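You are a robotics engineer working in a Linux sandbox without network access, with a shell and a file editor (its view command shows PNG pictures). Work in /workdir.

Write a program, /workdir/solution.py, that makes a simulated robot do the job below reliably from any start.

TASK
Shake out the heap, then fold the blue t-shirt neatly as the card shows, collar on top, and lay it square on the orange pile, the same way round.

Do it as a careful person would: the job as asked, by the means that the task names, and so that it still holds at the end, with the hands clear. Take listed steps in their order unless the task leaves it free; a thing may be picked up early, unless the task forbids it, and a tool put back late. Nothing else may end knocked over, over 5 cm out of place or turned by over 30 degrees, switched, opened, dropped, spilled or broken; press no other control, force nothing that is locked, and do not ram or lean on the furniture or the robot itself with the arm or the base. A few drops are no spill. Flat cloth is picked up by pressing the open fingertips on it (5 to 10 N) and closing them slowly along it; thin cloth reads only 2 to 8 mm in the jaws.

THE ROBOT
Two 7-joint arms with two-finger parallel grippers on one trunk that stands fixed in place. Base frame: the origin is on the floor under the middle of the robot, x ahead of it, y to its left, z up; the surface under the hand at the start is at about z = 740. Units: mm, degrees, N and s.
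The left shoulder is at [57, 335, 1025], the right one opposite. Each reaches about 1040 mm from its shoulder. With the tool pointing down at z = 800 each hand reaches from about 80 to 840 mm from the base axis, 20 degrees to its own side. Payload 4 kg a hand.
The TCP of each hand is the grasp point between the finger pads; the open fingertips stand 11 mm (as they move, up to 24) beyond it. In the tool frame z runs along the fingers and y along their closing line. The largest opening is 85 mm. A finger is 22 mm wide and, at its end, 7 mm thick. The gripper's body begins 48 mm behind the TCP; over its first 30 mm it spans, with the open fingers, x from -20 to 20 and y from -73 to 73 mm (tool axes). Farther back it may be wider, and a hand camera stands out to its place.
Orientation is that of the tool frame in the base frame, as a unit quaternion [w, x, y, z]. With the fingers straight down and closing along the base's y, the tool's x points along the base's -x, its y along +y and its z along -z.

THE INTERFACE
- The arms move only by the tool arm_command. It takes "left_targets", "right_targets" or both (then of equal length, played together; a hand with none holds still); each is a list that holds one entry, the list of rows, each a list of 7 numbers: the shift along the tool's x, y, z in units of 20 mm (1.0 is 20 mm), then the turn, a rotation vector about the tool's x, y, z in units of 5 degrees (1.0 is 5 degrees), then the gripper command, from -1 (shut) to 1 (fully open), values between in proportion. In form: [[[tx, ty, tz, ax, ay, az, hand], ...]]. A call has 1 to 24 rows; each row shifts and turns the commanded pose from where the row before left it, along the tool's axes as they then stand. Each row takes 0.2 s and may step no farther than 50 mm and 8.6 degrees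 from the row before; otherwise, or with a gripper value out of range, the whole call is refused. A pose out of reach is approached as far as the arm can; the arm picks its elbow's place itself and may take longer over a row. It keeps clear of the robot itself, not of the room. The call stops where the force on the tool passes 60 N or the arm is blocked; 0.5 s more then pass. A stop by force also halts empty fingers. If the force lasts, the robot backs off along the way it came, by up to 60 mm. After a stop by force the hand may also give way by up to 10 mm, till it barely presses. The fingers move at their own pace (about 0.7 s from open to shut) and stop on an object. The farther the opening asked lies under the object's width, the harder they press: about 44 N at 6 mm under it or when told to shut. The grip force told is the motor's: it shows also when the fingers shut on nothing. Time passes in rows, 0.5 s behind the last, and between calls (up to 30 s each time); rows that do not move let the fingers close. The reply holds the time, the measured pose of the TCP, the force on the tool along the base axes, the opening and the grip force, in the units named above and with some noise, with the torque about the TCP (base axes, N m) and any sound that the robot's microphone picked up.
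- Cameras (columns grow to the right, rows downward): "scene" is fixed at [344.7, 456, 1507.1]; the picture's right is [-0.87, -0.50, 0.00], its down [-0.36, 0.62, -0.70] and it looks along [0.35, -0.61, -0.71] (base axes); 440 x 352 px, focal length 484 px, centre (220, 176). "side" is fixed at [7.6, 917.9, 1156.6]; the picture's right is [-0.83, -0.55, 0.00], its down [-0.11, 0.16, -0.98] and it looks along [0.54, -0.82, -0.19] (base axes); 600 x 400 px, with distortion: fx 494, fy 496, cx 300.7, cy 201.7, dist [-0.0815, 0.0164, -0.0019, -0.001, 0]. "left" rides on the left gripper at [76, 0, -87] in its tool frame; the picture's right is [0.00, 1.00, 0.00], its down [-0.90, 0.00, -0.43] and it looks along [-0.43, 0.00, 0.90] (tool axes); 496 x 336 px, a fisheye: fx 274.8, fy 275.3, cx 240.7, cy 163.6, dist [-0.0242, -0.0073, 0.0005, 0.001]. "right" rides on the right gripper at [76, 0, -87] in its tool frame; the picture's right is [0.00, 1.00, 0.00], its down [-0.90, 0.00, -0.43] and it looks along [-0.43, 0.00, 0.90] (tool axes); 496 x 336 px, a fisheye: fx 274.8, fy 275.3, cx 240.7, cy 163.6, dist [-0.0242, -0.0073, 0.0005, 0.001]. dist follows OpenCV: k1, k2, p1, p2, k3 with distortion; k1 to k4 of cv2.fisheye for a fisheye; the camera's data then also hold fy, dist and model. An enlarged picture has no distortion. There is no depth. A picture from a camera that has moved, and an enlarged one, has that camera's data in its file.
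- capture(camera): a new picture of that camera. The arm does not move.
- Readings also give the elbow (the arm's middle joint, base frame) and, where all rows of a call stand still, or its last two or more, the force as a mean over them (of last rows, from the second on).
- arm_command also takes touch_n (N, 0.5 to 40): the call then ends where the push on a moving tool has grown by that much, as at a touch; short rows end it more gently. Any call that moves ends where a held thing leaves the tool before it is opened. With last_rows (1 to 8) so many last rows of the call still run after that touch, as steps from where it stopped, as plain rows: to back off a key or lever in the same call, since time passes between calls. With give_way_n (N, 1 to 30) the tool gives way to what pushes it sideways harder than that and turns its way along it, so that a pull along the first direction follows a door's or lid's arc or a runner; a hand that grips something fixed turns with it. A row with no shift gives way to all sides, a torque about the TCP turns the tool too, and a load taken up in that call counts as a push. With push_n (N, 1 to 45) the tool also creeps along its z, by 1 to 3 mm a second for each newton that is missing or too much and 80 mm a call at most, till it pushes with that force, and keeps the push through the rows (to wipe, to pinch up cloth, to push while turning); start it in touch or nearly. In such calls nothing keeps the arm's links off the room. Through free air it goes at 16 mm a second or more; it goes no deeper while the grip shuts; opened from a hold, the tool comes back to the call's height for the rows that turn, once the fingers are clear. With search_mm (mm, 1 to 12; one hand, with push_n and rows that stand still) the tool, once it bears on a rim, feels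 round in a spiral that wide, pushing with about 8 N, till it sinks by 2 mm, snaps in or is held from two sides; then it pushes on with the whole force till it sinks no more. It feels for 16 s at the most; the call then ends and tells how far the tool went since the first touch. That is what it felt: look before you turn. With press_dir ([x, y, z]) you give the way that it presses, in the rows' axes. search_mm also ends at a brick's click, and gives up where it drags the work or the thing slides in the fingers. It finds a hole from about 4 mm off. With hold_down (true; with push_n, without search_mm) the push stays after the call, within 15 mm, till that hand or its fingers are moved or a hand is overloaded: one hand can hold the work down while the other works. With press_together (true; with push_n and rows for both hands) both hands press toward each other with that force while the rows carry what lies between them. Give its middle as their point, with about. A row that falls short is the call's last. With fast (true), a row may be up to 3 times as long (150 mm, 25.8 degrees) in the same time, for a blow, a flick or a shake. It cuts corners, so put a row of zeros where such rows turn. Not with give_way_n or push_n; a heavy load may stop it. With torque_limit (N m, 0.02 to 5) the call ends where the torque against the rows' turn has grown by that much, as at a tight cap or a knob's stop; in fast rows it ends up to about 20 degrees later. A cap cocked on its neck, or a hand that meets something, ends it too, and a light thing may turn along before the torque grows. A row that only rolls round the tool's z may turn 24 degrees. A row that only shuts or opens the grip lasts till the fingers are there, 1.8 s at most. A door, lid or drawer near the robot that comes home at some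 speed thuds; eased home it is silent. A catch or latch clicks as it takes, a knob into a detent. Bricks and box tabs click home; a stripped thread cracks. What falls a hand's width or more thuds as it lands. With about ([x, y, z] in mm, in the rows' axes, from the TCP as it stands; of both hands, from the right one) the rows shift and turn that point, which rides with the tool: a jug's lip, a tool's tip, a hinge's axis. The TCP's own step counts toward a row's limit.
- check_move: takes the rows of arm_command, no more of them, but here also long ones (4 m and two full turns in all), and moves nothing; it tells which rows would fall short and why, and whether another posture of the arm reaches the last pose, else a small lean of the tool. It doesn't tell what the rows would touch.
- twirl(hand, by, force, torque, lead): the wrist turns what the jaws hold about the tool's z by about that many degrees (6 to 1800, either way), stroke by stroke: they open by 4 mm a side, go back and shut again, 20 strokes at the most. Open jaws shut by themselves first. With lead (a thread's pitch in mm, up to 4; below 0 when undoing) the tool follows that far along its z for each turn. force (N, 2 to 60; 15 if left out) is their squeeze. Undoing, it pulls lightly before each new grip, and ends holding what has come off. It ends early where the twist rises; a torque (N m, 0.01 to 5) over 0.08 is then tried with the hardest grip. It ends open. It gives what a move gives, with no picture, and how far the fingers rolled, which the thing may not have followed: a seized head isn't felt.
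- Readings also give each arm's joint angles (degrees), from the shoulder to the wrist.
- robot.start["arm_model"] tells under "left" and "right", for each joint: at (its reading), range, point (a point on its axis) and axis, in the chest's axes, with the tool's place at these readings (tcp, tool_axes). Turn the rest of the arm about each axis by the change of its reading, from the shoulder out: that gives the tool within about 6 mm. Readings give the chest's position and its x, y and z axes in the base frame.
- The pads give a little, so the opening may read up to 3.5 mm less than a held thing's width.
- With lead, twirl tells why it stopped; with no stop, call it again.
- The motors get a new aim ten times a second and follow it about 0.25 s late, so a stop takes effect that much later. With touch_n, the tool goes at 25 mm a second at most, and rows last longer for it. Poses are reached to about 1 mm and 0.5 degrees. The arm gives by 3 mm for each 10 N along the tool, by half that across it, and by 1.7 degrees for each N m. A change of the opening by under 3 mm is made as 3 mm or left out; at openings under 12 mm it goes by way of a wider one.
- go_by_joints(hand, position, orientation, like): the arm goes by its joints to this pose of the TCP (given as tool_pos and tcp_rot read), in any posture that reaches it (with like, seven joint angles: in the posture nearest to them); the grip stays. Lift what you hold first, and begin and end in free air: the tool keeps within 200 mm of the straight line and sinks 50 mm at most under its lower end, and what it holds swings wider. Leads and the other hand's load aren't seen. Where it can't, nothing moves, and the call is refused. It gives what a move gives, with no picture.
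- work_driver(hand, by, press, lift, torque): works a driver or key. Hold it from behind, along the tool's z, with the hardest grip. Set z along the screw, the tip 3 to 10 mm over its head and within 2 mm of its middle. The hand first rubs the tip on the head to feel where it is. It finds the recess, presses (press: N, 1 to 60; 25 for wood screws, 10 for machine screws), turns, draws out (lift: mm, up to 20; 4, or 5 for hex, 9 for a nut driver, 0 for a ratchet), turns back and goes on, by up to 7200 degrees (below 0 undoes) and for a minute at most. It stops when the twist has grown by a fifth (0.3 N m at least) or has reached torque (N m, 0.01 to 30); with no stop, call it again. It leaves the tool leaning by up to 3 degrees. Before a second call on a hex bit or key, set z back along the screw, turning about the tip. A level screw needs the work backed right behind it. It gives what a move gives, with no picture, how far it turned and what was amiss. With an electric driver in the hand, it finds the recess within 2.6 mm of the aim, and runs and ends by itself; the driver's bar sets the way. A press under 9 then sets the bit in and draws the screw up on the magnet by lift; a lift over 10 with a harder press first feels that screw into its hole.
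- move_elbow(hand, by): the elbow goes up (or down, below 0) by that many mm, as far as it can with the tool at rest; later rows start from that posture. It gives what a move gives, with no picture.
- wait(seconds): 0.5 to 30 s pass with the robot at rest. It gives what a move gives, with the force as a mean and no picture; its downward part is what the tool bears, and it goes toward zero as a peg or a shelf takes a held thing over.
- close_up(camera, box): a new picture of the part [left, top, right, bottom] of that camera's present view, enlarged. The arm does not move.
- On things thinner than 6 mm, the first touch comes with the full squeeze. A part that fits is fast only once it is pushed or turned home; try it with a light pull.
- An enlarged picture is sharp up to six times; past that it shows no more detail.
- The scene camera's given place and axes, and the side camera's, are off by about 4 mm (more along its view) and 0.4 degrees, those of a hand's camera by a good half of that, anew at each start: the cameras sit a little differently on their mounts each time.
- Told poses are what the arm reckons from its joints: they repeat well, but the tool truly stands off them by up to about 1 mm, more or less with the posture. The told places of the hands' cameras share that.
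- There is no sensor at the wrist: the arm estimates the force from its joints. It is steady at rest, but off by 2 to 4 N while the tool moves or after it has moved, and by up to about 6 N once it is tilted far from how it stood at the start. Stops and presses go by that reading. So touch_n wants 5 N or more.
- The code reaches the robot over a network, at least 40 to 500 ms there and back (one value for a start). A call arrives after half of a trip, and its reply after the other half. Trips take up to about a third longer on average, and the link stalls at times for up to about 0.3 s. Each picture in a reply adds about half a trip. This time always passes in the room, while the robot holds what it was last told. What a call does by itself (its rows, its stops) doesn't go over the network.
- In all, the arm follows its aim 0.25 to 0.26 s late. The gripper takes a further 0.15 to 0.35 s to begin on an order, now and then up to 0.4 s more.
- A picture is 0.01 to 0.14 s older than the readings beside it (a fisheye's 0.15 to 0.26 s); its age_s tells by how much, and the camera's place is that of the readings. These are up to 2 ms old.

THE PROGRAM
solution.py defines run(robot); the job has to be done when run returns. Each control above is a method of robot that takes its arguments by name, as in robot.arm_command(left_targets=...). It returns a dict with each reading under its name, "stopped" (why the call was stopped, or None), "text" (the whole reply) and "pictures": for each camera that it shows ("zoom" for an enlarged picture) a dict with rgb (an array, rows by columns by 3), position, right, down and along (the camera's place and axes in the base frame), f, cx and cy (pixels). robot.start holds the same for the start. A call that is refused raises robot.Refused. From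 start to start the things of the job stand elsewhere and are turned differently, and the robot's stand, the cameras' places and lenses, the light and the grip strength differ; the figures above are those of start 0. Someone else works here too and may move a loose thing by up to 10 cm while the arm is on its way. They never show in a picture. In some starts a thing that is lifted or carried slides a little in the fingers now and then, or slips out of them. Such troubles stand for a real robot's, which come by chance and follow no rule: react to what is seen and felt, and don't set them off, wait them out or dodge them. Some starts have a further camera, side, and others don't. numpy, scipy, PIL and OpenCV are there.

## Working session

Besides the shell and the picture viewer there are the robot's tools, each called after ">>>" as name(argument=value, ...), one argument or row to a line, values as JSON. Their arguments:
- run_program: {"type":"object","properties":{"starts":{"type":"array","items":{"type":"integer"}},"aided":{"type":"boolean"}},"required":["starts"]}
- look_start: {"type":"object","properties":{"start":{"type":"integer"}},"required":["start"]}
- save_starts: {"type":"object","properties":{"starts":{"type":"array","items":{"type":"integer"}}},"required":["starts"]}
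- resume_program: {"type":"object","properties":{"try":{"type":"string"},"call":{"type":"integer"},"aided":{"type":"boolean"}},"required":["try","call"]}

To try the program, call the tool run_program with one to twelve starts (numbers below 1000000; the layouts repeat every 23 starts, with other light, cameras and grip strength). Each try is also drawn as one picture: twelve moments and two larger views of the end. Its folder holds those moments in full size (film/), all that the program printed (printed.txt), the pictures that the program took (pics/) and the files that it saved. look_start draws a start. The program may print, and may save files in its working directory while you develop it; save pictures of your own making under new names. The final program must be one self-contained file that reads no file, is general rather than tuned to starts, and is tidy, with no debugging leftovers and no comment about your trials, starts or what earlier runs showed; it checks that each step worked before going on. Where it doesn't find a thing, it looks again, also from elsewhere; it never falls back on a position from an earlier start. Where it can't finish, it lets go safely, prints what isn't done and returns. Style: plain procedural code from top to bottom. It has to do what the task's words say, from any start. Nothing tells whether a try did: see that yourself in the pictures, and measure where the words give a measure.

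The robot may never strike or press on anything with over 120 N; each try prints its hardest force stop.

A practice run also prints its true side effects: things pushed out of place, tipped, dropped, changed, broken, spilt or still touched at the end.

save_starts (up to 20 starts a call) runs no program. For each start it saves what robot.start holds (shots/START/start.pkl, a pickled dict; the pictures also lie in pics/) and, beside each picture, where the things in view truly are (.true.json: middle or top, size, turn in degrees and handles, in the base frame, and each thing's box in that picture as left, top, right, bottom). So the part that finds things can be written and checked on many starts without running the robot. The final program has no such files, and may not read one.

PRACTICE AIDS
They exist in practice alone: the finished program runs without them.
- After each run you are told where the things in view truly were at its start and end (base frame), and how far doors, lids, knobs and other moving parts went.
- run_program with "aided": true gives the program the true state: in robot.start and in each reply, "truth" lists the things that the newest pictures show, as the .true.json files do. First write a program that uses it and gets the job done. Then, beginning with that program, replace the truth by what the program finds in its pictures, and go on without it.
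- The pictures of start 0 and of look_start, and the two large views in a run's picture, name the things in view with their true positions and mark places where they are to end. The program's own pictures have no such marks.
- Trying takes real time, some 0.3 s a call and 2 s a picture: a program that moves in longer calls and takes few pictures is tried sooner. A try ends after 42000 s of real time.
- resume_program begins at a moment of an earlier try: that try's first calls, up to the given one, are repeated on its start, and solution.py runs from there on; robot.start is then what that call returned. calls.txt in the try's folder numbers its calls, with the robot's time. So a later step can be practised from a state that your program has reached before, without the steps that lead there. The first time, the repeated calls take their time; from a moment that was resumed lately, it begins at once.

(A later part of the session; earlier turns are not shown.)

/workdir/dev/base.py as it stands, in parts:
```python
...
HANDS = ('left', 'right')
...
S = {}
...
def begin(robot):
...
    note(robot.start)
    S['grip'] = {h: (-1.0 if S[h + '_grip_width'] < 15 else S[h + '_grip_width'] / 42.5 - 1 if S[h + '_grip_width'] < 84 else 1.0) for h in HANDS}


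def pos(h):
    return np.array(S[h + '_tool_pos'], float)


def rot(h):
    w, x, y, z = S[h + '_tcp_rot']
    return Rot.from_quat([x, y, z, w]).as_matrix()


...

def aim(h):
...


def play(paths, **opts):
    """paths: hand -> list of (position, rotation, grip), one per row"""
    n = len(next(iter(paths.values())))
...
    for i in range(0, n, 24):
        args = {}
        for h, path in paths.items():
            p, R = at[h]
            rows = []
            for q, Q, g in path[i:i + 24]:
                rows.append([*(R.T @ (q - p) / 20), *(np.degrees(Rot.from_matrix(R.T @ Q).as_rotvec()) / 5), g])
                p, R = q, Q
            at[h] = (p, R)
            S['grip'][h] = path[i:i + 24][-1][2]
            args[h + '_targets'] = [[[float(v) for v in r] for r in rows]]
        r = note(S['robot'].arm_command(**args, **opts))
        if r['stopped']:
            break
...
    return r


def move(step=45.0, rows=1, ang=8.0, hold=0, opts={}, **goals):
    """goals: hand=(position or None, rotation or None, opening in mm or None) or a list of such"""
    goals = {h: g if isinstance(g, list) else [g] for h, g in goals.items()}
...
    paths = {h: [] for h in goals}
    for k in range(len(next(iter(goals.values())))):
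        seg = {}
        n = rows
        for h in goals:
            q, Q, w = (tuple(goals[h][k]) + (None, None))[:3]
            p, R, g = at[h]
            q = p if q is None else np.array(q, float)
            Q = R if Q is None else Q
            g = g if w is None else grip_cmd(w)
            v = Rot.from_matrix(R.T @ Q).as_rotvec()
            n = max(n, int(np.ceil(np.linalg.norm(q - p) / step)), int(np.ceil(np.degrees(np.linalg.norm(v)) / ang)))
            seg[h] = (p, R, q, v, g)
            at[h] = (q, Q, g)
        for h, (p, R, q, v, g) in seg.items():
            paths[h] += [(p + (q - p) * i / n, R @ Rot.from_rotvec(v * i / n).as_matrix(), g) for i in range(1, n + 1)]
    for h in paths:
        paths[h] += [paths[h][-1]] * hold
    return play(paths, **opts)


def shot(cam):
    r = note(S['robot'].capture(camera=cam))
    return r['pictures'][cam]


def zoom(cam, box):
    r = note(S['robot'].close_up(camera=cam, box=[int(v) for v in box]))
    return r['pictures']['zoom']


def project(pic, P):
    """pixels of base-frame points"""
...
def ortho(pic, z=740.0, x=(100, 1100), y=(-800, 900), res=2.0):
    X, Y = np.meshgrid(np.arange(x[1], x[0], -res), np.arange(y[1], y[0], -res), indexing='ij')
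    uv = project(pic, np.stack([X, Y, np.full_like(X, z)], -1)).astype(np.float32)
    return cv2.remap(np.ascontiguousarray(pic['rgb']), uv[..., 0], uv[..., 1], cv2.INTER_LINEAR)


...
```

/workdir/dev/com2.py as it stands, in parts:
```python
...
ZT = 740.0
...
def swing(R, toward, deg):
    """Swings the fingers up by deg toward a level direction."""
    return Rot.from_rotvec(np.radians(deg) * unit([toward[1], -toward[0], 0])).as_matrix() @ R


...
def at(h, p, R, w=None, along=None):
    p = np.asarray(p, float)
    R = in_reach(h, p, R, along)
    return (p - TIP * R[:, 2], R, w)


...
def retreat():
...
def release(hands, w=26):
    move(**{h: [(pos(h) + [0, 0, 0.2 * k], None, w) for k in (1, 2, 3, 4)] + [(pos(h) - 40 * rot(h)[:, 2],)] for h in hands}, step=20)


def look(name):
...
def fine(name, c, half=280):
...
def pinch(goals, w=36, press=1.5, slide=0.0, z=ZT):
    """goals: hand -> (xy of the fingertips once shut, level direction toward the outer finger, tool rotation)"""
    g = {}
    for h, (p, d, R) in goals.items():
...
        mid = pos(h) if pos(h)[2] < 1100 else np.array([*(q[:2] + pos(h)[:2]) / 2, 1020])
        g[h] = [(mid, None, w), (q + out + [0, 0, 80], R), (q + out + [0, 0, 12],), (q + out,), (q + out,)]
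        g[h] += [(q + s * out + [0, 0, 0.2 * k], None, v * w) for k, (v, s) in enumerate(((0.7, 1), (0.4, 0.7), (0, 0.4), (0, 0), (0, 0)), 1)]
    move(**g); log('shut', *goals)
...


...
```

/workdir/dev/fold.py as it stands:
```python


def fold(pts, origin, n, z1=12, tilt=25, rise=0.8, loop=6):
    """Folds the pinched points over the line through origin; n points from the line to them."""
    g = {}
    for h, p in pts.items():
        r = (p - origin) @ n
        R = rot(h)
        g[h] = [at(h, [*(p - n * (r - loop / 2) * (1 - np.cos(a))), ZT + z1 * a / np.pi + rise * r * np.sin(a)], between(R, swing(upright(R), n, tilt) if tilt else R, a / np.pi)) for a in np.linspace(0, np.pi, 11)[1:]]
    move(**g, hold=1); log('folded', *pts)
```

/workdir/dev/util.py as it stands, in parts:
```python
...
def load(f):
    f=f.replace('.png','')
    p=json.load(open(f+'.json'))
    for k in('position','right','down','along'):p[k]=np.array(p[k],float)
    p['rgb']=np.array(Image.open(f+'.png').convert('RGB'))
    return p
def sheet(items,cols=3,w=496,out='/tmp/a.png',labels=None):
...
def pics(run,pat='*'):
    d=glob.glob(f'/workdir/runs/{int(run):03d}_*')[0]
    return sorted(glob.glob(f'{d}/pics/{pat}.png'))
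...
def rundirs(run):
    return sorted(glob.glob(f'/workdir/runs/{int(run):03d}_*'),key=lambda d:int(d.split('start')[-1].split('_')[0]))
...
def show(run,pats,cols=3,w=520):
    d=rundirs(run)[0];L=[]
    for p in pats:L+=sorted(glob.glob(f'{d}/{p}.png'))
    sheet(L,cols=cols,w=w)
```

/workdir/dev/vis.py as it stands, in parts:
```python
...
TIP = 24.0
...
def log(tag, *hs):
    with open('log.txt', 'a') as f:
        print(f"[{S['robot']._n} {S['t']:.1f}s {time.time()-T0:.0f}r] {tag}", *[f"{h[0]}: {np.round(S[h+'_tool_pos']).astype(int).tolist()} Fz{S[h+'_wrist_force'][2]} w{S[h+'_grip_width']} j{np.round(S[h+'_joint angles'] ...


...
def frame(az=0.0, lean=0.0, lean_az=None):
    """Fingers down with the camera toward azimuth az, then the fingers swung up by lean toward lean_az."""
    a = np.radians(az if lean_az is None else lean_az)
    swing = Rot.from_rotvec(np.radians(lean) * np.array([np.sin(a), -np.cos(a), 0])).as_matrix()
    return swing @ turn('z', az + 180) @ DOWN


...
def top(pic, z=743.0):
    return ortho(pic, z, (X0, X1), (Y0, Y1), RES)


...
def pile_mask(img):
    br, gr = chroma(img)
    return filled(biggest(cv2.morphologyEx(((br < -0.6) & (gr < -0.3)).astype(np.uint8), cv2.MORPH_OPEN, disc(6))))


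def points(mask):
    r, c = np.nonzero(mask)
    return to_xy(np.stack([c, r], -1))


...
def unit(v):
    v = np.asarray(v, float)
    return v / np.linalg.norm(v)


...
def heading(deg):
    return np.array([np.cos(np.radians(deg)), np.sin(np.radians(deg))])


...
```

View /tmp/a.png

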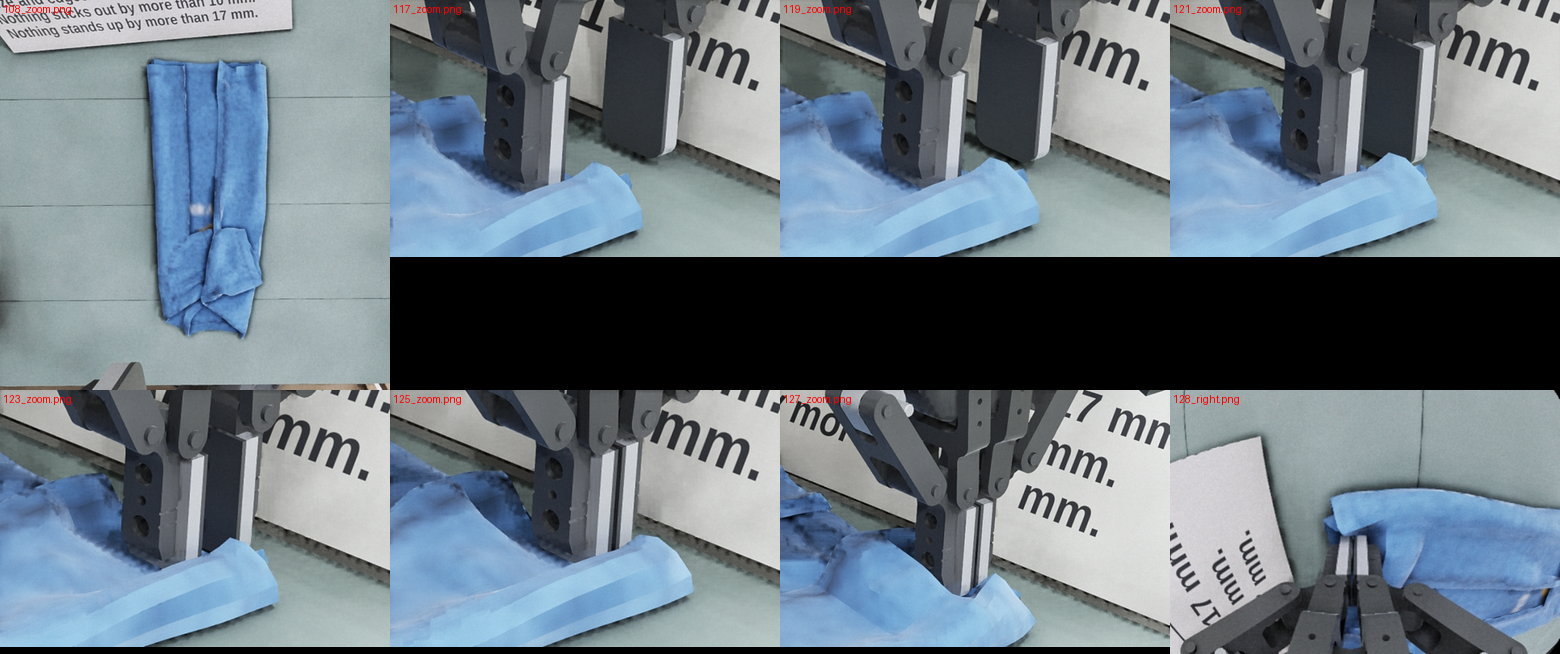

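```bash
cd /workdir/dev; python3 - <<'E'
s=open('base.py').read()
s=s.replace('''    at = {h: (pos(h), rot(h)) for h in paths}
    for i in''','''    at = {h: aim(h) for h in paths}
    for i in''')
s=s.replace('''def play(paths''','''def aim(h):
    """The commanded pose: under the measured one while the fingers press on something."""
    return S['aim'].get(h) or (pos(h), rot(h))


def play(paths''')
s=s.replace('''            print('stopped:', r['stopped'])
            break
    return r''','''            break
    S['aim'] = {}
    S['goal'] = at
    return r''')
s=s.replace("at = {h: (pos(h), rot(h), S['grip'][h]) for h in goals}","at = {h: (*aim(h), S['grip'][h]) for h in goals}")
s=s.replace("    S['robot'] = robot\n","    S['robot'] = robot; S['aim'] = {}\n")
open('base.py','w').write(s)
s=open('com2.py').read()
s=s.replace("q = np.array([*p, z - press + 11 * abs(R[2, 0])]) - TIP * R[:, 2]","q = np.array([*p, z - press + 5 * abs(R[2, 0]) + 6 * (1 + R[2, 2])]) - TIP * R[:, 2]")
s=s.replace("out = R[:, 1] * np.sign(R[:2, 1] @ d) * slide * w / 2","out = unit([*R[:2, 1], 0]) * np.sign(R[:2, 1] @ d) * slide * w / 2")
s=s.replace("    move(**g); log('shut', *goals)","    move(**g); log('shut', *goals)\n    S['aim'] = S['goal']")
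open('com2.py','w').write(s)
s=open('e8.py').read()
s=s[:s.index('def run')]
open('fold.py','w').write(s)
E
cat > e10.py <<'E'


def run(robot):
    begin(robot); S['yc'] = yc = -110; xe = 210
    n = np.array([1, 0])
    pts = {'left': np.array([710, -50]), 'right': np.array([710, -180])}
    pinch({'left': (pts['left'], n, swing(frame(-65, 25), -heading(25), 3)), 'right': (pts['right'], n, swing(frame(-90, -12), -n, 3))}, w=42, slide=1, press=2)
    fold({'left': pts['left'], 'right': pts['right']}, np.array([523, 0]), n, z1=20, tilt=0, rise=0.75, loop=0)
    shot('side')
    release(HANDS)
    retreat()
    m = look('h'); fine('h', (440, yc), 170)
    shot('side')
E
cat base.py vis.py com2.py fold.py e10.py > ../solution.py
```

```text
(no output)
```

>>> resume_program(
  try="012_start16",
  call=77,
)

```text
start 16: the program ran to its end; ended at 252 s after 10 calls; force stops 0; side effects: none; picture: runs/014_start16/film.png
truly, at the start (base frame, mm): blue t-shirt middle [602.0, -101.0, 768.0], its own corners (two of the hem, then the upper outer ends) [[536.0, -95.0, 742.0], [581.0, -175.0, 742.0], [616.0, -196.0, 741.0], [543.0, -28.0, 741.0]], the middle of its top edge [703.0, -102.0, 742.0], 20% lying open; folded orange t-shirt middle [417.0, 342.0, 771.0], turned -88.0 degrees; folded orange t-shirt middle [428.0, 348.0, 750.0], turned -90.0 degrees
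truly, at the end (base frame, mm): blue t-shirt middle [424.0, -116.0, 753.0], its own corners (two of the hem, then the upper outer ends) [[307.0, -155.0, 753.0], [318.0, -88.0, 744.0], [400.0, -145.0, 750.0], [393.0, -193.0, 750.0]], the middle of its top edge [313.0, -119.0, 742.0], 26% lying open
```

```bash
cd /workdir/dev; d=$(ls -d ../runs/* | tail -1); echo $d; cut -c1-330 $d/log.txt; tail -1 $d/calls.txt; rm -f /tmp/a.png; python3 -c "
from util import *
show(int('$d'.split('/')[-1][:3]),['f*_h','pics/*side'],cols=3,w=500)"
```

```text
../runs/014_start16
[3 239.9s 47r] shut l: [711, -40, 769] Fz5.2 w2.0 j[4, 74, -52, 54, 39, 48, 24] r: [715, -184, 769] Fz3.7 w3.2 j[3, 67, -13, 46, 0, 68, -98] 
[4 244.5s 91r] folded l: [336, -44, 782] Fz0.6 w1.6 j[26, 42, -32, 116, 44, 18, -26] r: [337, -184, 784] Fz2.7 w3.2 j[0, 32, -20, 132, -6, 16, -102] 
[7 251.2s 117r] away l: [445, 134, 1291] Fz-0.5 w85.2 j[12, 16, -34, 45, 20, 111, -36] r: [444, -247, 1289] Fz1.3 w85.2 j[-14, 9, -39, 54, 11, 106, -19] 
87 251.7 s capture
```

View /tmp/a.png

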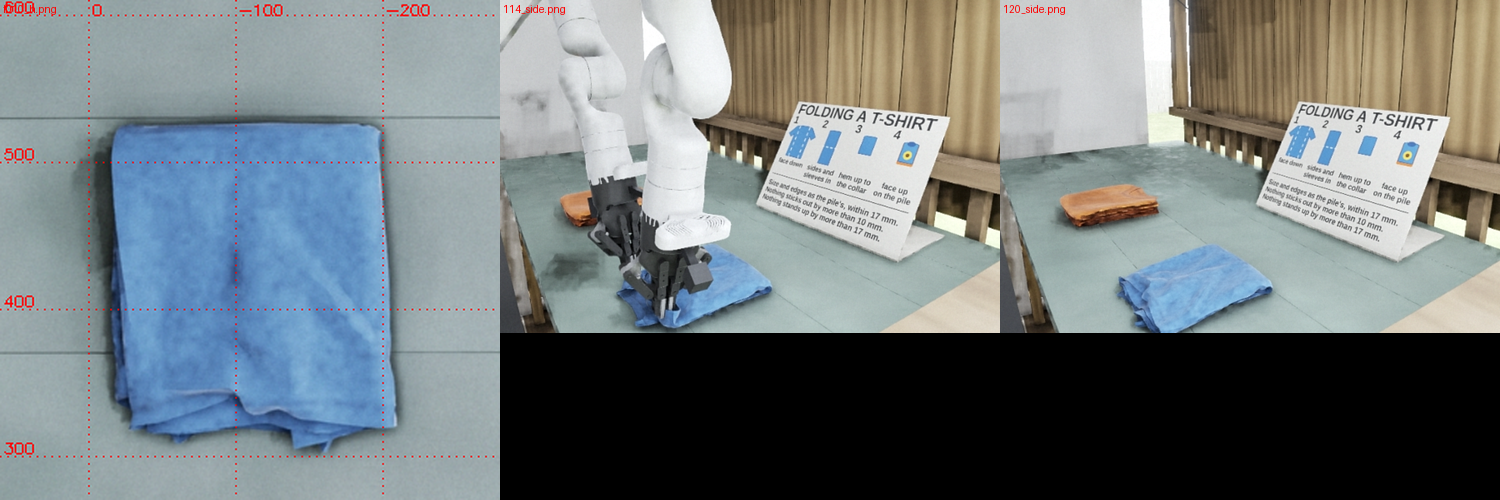

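```bash
cd /workdir/dev; cat > end.py <<'E'


def final(c):
    move(left=[(pos('left') + [0, 0, 60],), ([c[0] + 20, c[1], 1180], frame(0, 22), 85)]); 
    S['pics'] = {'left': shot('left'), 'right': None}
    p = S['pics']['left']; half = 170
    uv = project(p, [[c[0] + a * half, c[1] + b * half, 795] for a in (-1, 0, 1) for b in (-1, 0, 1)])
    z = zoom('left', [*np.maximum(uv.min(0), 0), *np.minimum(uv.max(0), [496, 336])])
    im = np.ascontiguousarray(ortho(z, 792, (c[0] - half, c[0] + half), (c[1] - half, c[1] + half), 0.7))
    cv2.rectangle(im, (int((half - 94.5) / .7), int((half - 114.5) / .7)), (int((half + 94.5) / .7), int((half + 114.5) / .7)), (255, 0, 0), 1)
    cv2.imwrite('f999_end.png', im[..., ::-1])
    if 'side' in S['robot'].start['pictures'] or True:
        s = shot('side'); uv = project(s, [[*c, 780]])[0]
        zoom('side', [uv[0] - 80, uv[1] - 50, uv[0] + 80, uv[1] + 50])
E
cat > e11.py <<'E'


def run(robot):
    begin(robot); S['yc'] = yc = -110; xe = 210
    n = np.array([1, 0]); c = np.array([417, 342.0])
    p = np.array([526 - 28, -108.0])
    R = frame(-90)
    pinch({'left': (p, n, swing(R, -n, 4))}, w=44, slide=1, press=2, z=ZT + 2)
    P = lambda x, y, z: at('left', [x, y, z], R)
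    move(left=[P(p[0] - 20, p[1], ZT + 90), P(p[0] - 90, p[1], ZT + 200), P(p[0] - 60, p[1] + 30, ZT + 290), P(c[0] + 160, c[1], 782 + 225)], step=40, hold=4); log('hang', 'left')
    s = shot('side'); uv = project(s, [[c[0] + 160, c[1], 900]])[0]; zoom('side', [uv[0] - 120, uv[1] - 80, uv[0] + 120, uv[1] + 80])
    move(left=[P(c[0] + 100, c[1], 782 + 180), P(c[0], c[1], 782 + 115), P(c[0] - 70, c[1], 782 + 45), P(c[0] - 114.5 + 26, c[1], 782 + 12)], step=22); log('laid', 'left')
    release(['left'], 36)
    final(c)
E
cat base.py vis.py com2.py fold.py end.py e11.py > ../solution.py
cat > last.sh <<'E'
#!/bin/bash
# usage: last.sh cols width patterns...
cd /workdir/dev; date; d=$(ls -d ../runs/* | tail -1); echo $d; cut -c1-300 $d/log.txt; tail -1 $d/calls.txt; rm -f /tmp/a.png
c=$1; w=$2; shift 2
python3 - "$@" <<F
import sys
from util import *
show(int('$d'.split('/')[-1][:3]),sys.argv[1:],cols=$c,w=$w)
F
E
chmod +x last.sh
```

```text
(no output)
```

>>> resume_program(
  try="014_start16",
  call=87,
)

```text
start 16: the program ran to its end; ended at 276 s after 13 calls; force stops 0; side effects: none; picture: runs/015_start16/film.png
truly, at the start (base frame, mm): blue t-shirt middle [602.0, -101.0, 768.0], its own corners (two of the hem, then the upper outer ends) [[536.0, -95.0, 742.0], [581.0, -175.0, 742.0], [616.0, -196.0, 741.0], [543.0, -28.0, 741.0]], the middle of its top edge [703.0, -102.0, 742.0], 20% lying open; folded orange t-shirt middle [417.0, 342.0, 771.0], turned -88.0 degrees; folded orange t-shirt middle [428.0, 348.0, 750.0], turned -90.0 degrees
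truly, at the end (base frame, mm): blue t-shirt middle [410.0, 337.0, 797.0], its own corners (two of the hem, then the upper outer ends) [[514.0, 300.0, 786.0], [491.0, 377.0, 789.0], [459.0, 305.0, 810.0], [457.0, 269.0, 799.0]], the middle of its top edge [528.0, 337.0, 783.0], 25% lying open; folded orange t-shirt middle [417.0, 342.0, 771.0], turned -88.0 degrees; folded orange t-shirt middle [428.0, 348.0, 750.0], turned -90.0 degrees
```

```bash
/workdir/dev/last.sh 4 390 'f*_end' 'pics/1[2-9]*zoom'
```

```text
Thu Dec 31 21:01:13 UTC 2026
../runs/015_start16
[3 259.0s 134r] shut l: [501, -109, 769] Fz6.1 w4.0 j[26, 68, -47, 59, 42, 71, 24] 
[5 265.4s 188r] hang l: [578, 342, 1030] Fz-0.2 w4.0 j[-30, 41, -60, 68, 35, 88, 66] 
[8 269.6s 234r] laid l: [329, 341, 819] Fz1.4 w4.0 j[-42, 33, -54, 134, 46, 37, 42] 
100 275.9 s close_up
```

View /tmp/a.png

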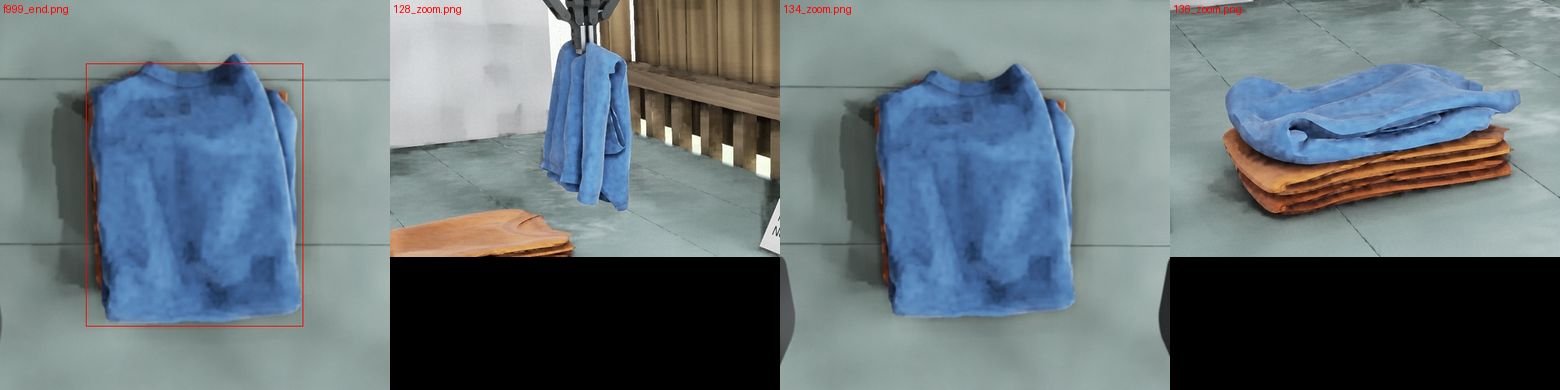

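```bash
cd /workdir/dev; cat > e12.py <<'E'


def tz():
    t = [t for t in S['truth'] if 'blue' in t['name']]
    log(str(t))


def run(robot):
    begin(robot); S['yc'] = yc = -110; xe = 210
    c = np.array([417, 342.0])
    shot('left'); tz()
    R = frame(0)
    P = lambda x, y, z, w=None: at('left', [x, y, z], R, w)
    x = c[0] - 114.5 + 20
    move(left=[P(x + 60, c[1], 950, 85), P(x, c[1], 850), P(x, c[1], 820), P(x, c[1], 800), P(x, c[1], 782 + 6 - 13), P(x, c[1], 782 + 6 - 13)]); log('pat', 'left')
    S['aim'] = S['goal']
    s = shot('side'); uv = project(s, [[*c, 780]])[0]
    zoom('side', [uv[0] - 80, uv[1] - 50, uv[0] + 80, uv[1] + 50])
    final(c)
    shot('left'); tz()
E
cat base.py vis.py com2.py fold.py end.py e12.py > ../solution.py; sed -i 's/cut -c1-300/cut -c1-420/' last.sh
```

```text
(no output)
```

>>> resume_program(
  try="015_start16",
  call=100,
  aided=true,
)

```text
start 16: the program ran to its end; ended at 283 s after 10 calls; force stops 0; side effects: none; picture: runs/016_start16/film.png
truly, at the start (base frame, mm): blue t-shirt middle [602.0, -101.0, 768.0], its own corners (two of the hem, then the upper outer ends) [[536.0, -95.0, 742.0], [581.0, -175.0, 742.0], [616.0, -196.0, 741.0], [543.0, -28.0, 741.0]], the middle of its top edge [703.0, -102.0, 742.0], 20% lying open; folded orange t-shirt middle [417.0, 342.0, 771.0], turned -88.0 degrees; folded orange t-shirt middle [428.0, 348.0, 750.0], turned -90.0 degrees
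truly, at the end (base frame, mm): blue t-shirt middle [410.0, 338.0, 796.0], its own corners (two of the hem, then the upper outer ends) [[513.0, 300.0, 786.0], [490.0, 377.0, 789.0], [459.0, 305.0, 810.0], [456.0, 269.0, 799.0]], the middle of its top edge [527.0, 337.0, 783.0], 26% lying open; folded orange t-shirt middle [417.0, 342.0, 771.0], turned -88.0 degrees; folded orange t-shirt middle [428.0, 348.0, 750.0], turned -90.0 degrees
```

```bash
/workdir/dev/last.sh 3 520 'f*_end' 'pics/*zoom'
```

```text
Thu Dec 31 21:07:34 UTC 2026
../runs/016_start16
[2 275.9s 179r] [{'name': 'blue t-shirt', 'centre': [410.0, 337.0, 797.0], 'corners': [[317.0, 417.0, 799.0], [332.0, 248.0, 798.0], [534.0, 294.0, 797.0], [513.0, 430.0, 794.0]], 'top_z': 825.0, 'own_corners': [[514.0, 300.0, 786.0], [491.0, 377.0, 789.0], [459.0, 305.0, 810.0], [457.0, 269.0, 799.0]], 'lies_open': 0.25, 'neck': [528.0, 337.0, 783.0]}] 
[3 279.1s 191r] pat l: [324, 344, 800] Fz8.6 w85.6 j[-155, -30, -137, 135, -40, 31, 50] 
[11 281.9s 212r] [{'name': 'blue t-shirt', 'centre': [410.0, 338.0, 796.0], 'corners': [[312.0, 418.0, 787.0], [331.0, 249.0, 795.0], [533.0, 294.0, 797.0], [513.0, 430.0, 794.0]], 'top_z': 822.0, 'own_corners': [[513.0, 300.0, 786.0], [490.0, 377.0, 789.0], [459.0, 305.0, 810.0], [456.0, 269.0, 799.0]], 'lies_open': 0.26, 'neck': [527.0, 337.0, 783.0]}] 
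110 282.5 s capture
```

View /tmp/a.png

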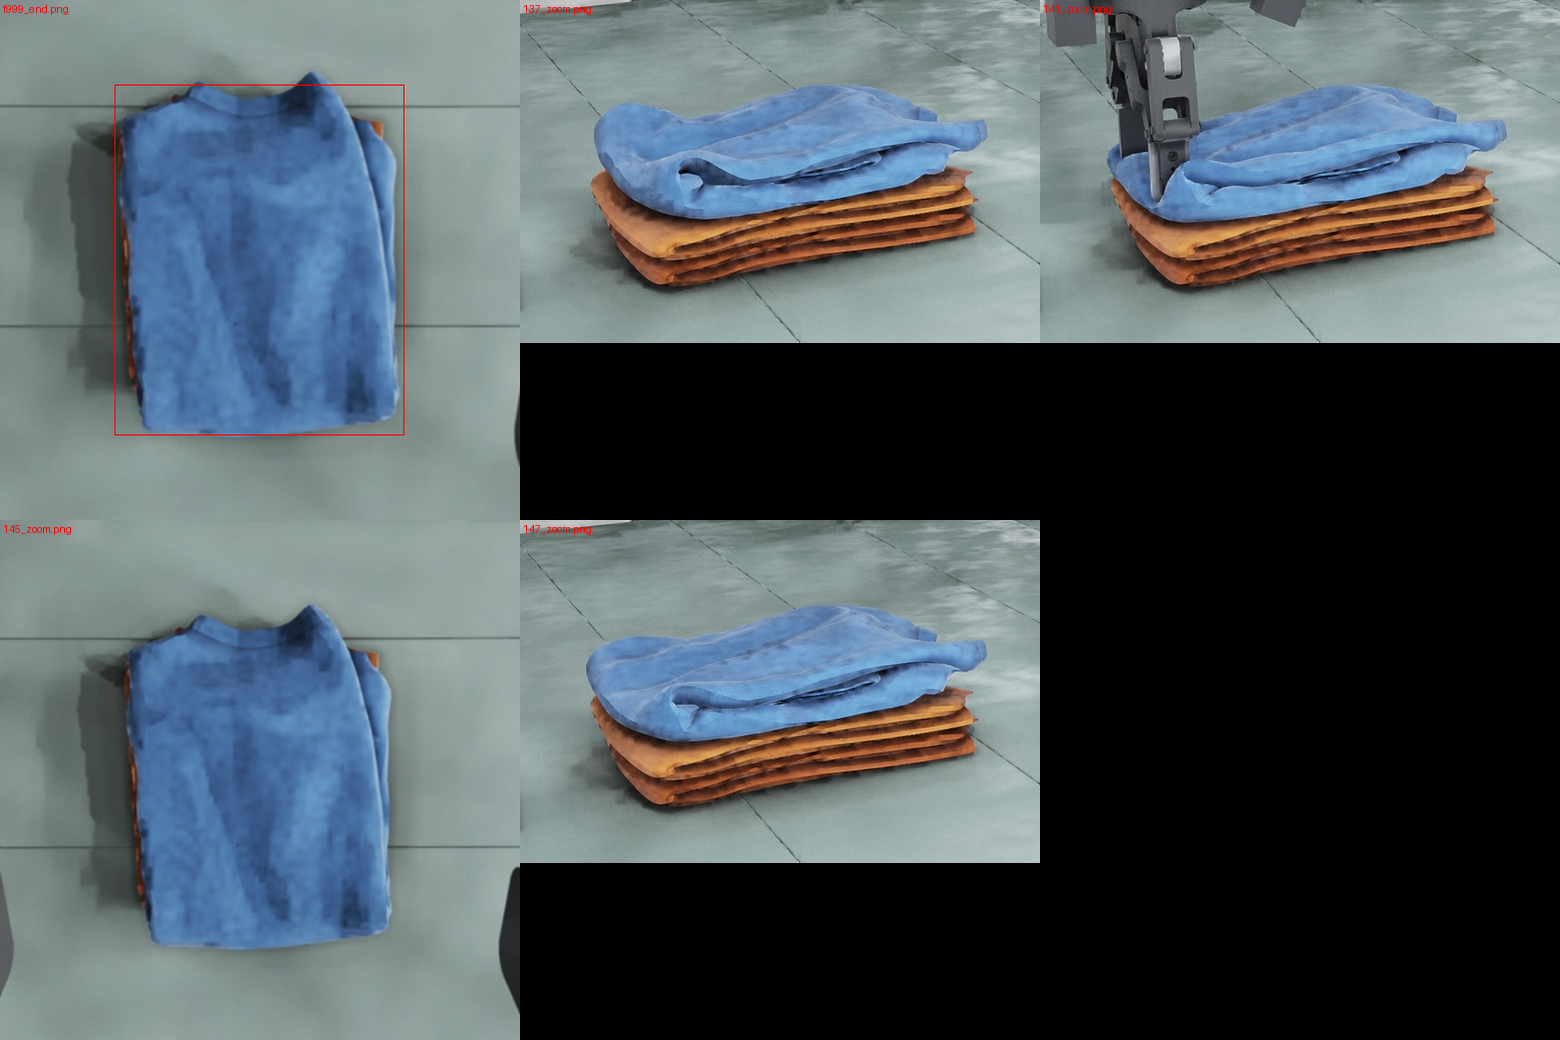

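```bash
cd /workdir/dev; rm -f /tmp/a.png; python3 - <<'E'
from util import *
exec(open('base.py').read()); exec(open('vis.py').read())
import json
L=[];N=[]
for s in range(20):
    t=json.load(open(f'/workdir/shots/{s}/pics/000_left.true.json'))['things']
    o=sorted([x for x in t if 'orange' in x['name']],key=lambda x:-x['centre'][2])
    for cam in ('scene','side','right'):
        f=f'/workdir/shots/{s}/pics/000_{cam}.true.json'
        if not o and os.path.exists(f): o=sorted([x for x in json.load(open(f))['things'] if 'orange' in x['name']],key=lambda x:-x['centre'][2])
    print(s,[(list(map(int,x['centre'])),int(x['yaw'])) for x in o])
for d in rundirs(6)[:8]:
    f=sorted(glob.glob(d+'/pics/*left.png'))
    s=int(d.split('start')[-1])
    p=load(f[-1]); im=top(p,778); m=pile_mask(im); c=points(m).mean(0)
    L.append(ortho(p,778,(c[0]-150,c[0]+150),(c[1]-150,c[1]+150),1.0));N.append(s)
p=load(pics(16,'141_zoom')[0]) 
sheet(L,cols=8,w=195,labels=N)
E
```

```text
0 [([435, 391, 771], -94), ([445, 391, 750], -96)]
1 [([449, 394, 771], -89), ([459, 398, 750], -91)]
2 [([400, 344, 771], -89), ([410, 348, 750], -91)]
3 [([491, 294, 771], -94), ([501, 293, 750], -97)]
4 [([453, 392, 771], -83), ([464, 401, 750], -86)]
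5 [([453, 393, 771], -103), ([463, 392, 750], -105)]
6 [([449, 394, 771], -89), ([459, 398, 750], -91)]
7 [([442, 292, 771], -81), ([454, 303, 750], -84)]
8 [([421, 292, 771], -97), ([431, 288, 750], -100)]
9 [([418, 342, 771], -81), ([429, 353, 750], -84)]
10 [([435, 340, 771], -89), ([445, 344, 750], -92)]
11 [([494, 394, 771], -85), ([506, 401, 750], -88)]
12 [([481, 396, 771], -109), ([490, 399, 750], -112)]
13 [([453, 295, 771], -90), ([463, 298, 750], -92)]
14 [([442, 295, 771], -95), ([452, 293, 750], -98)]
15 [([408, 394, 771], -90), ([418, 397, 750], -93)]
16 [([417, 342, 771], -88), ([428, 348, 750], -90)]
17 [([482, 194, 771], -94), ([492, 194, 750], -96)]
18 [([381, 392, 771], -73), ([390, 404, 750], -76)]
19 [([399, 344, 771], -89), ([409, 348, 750], -91)]
```

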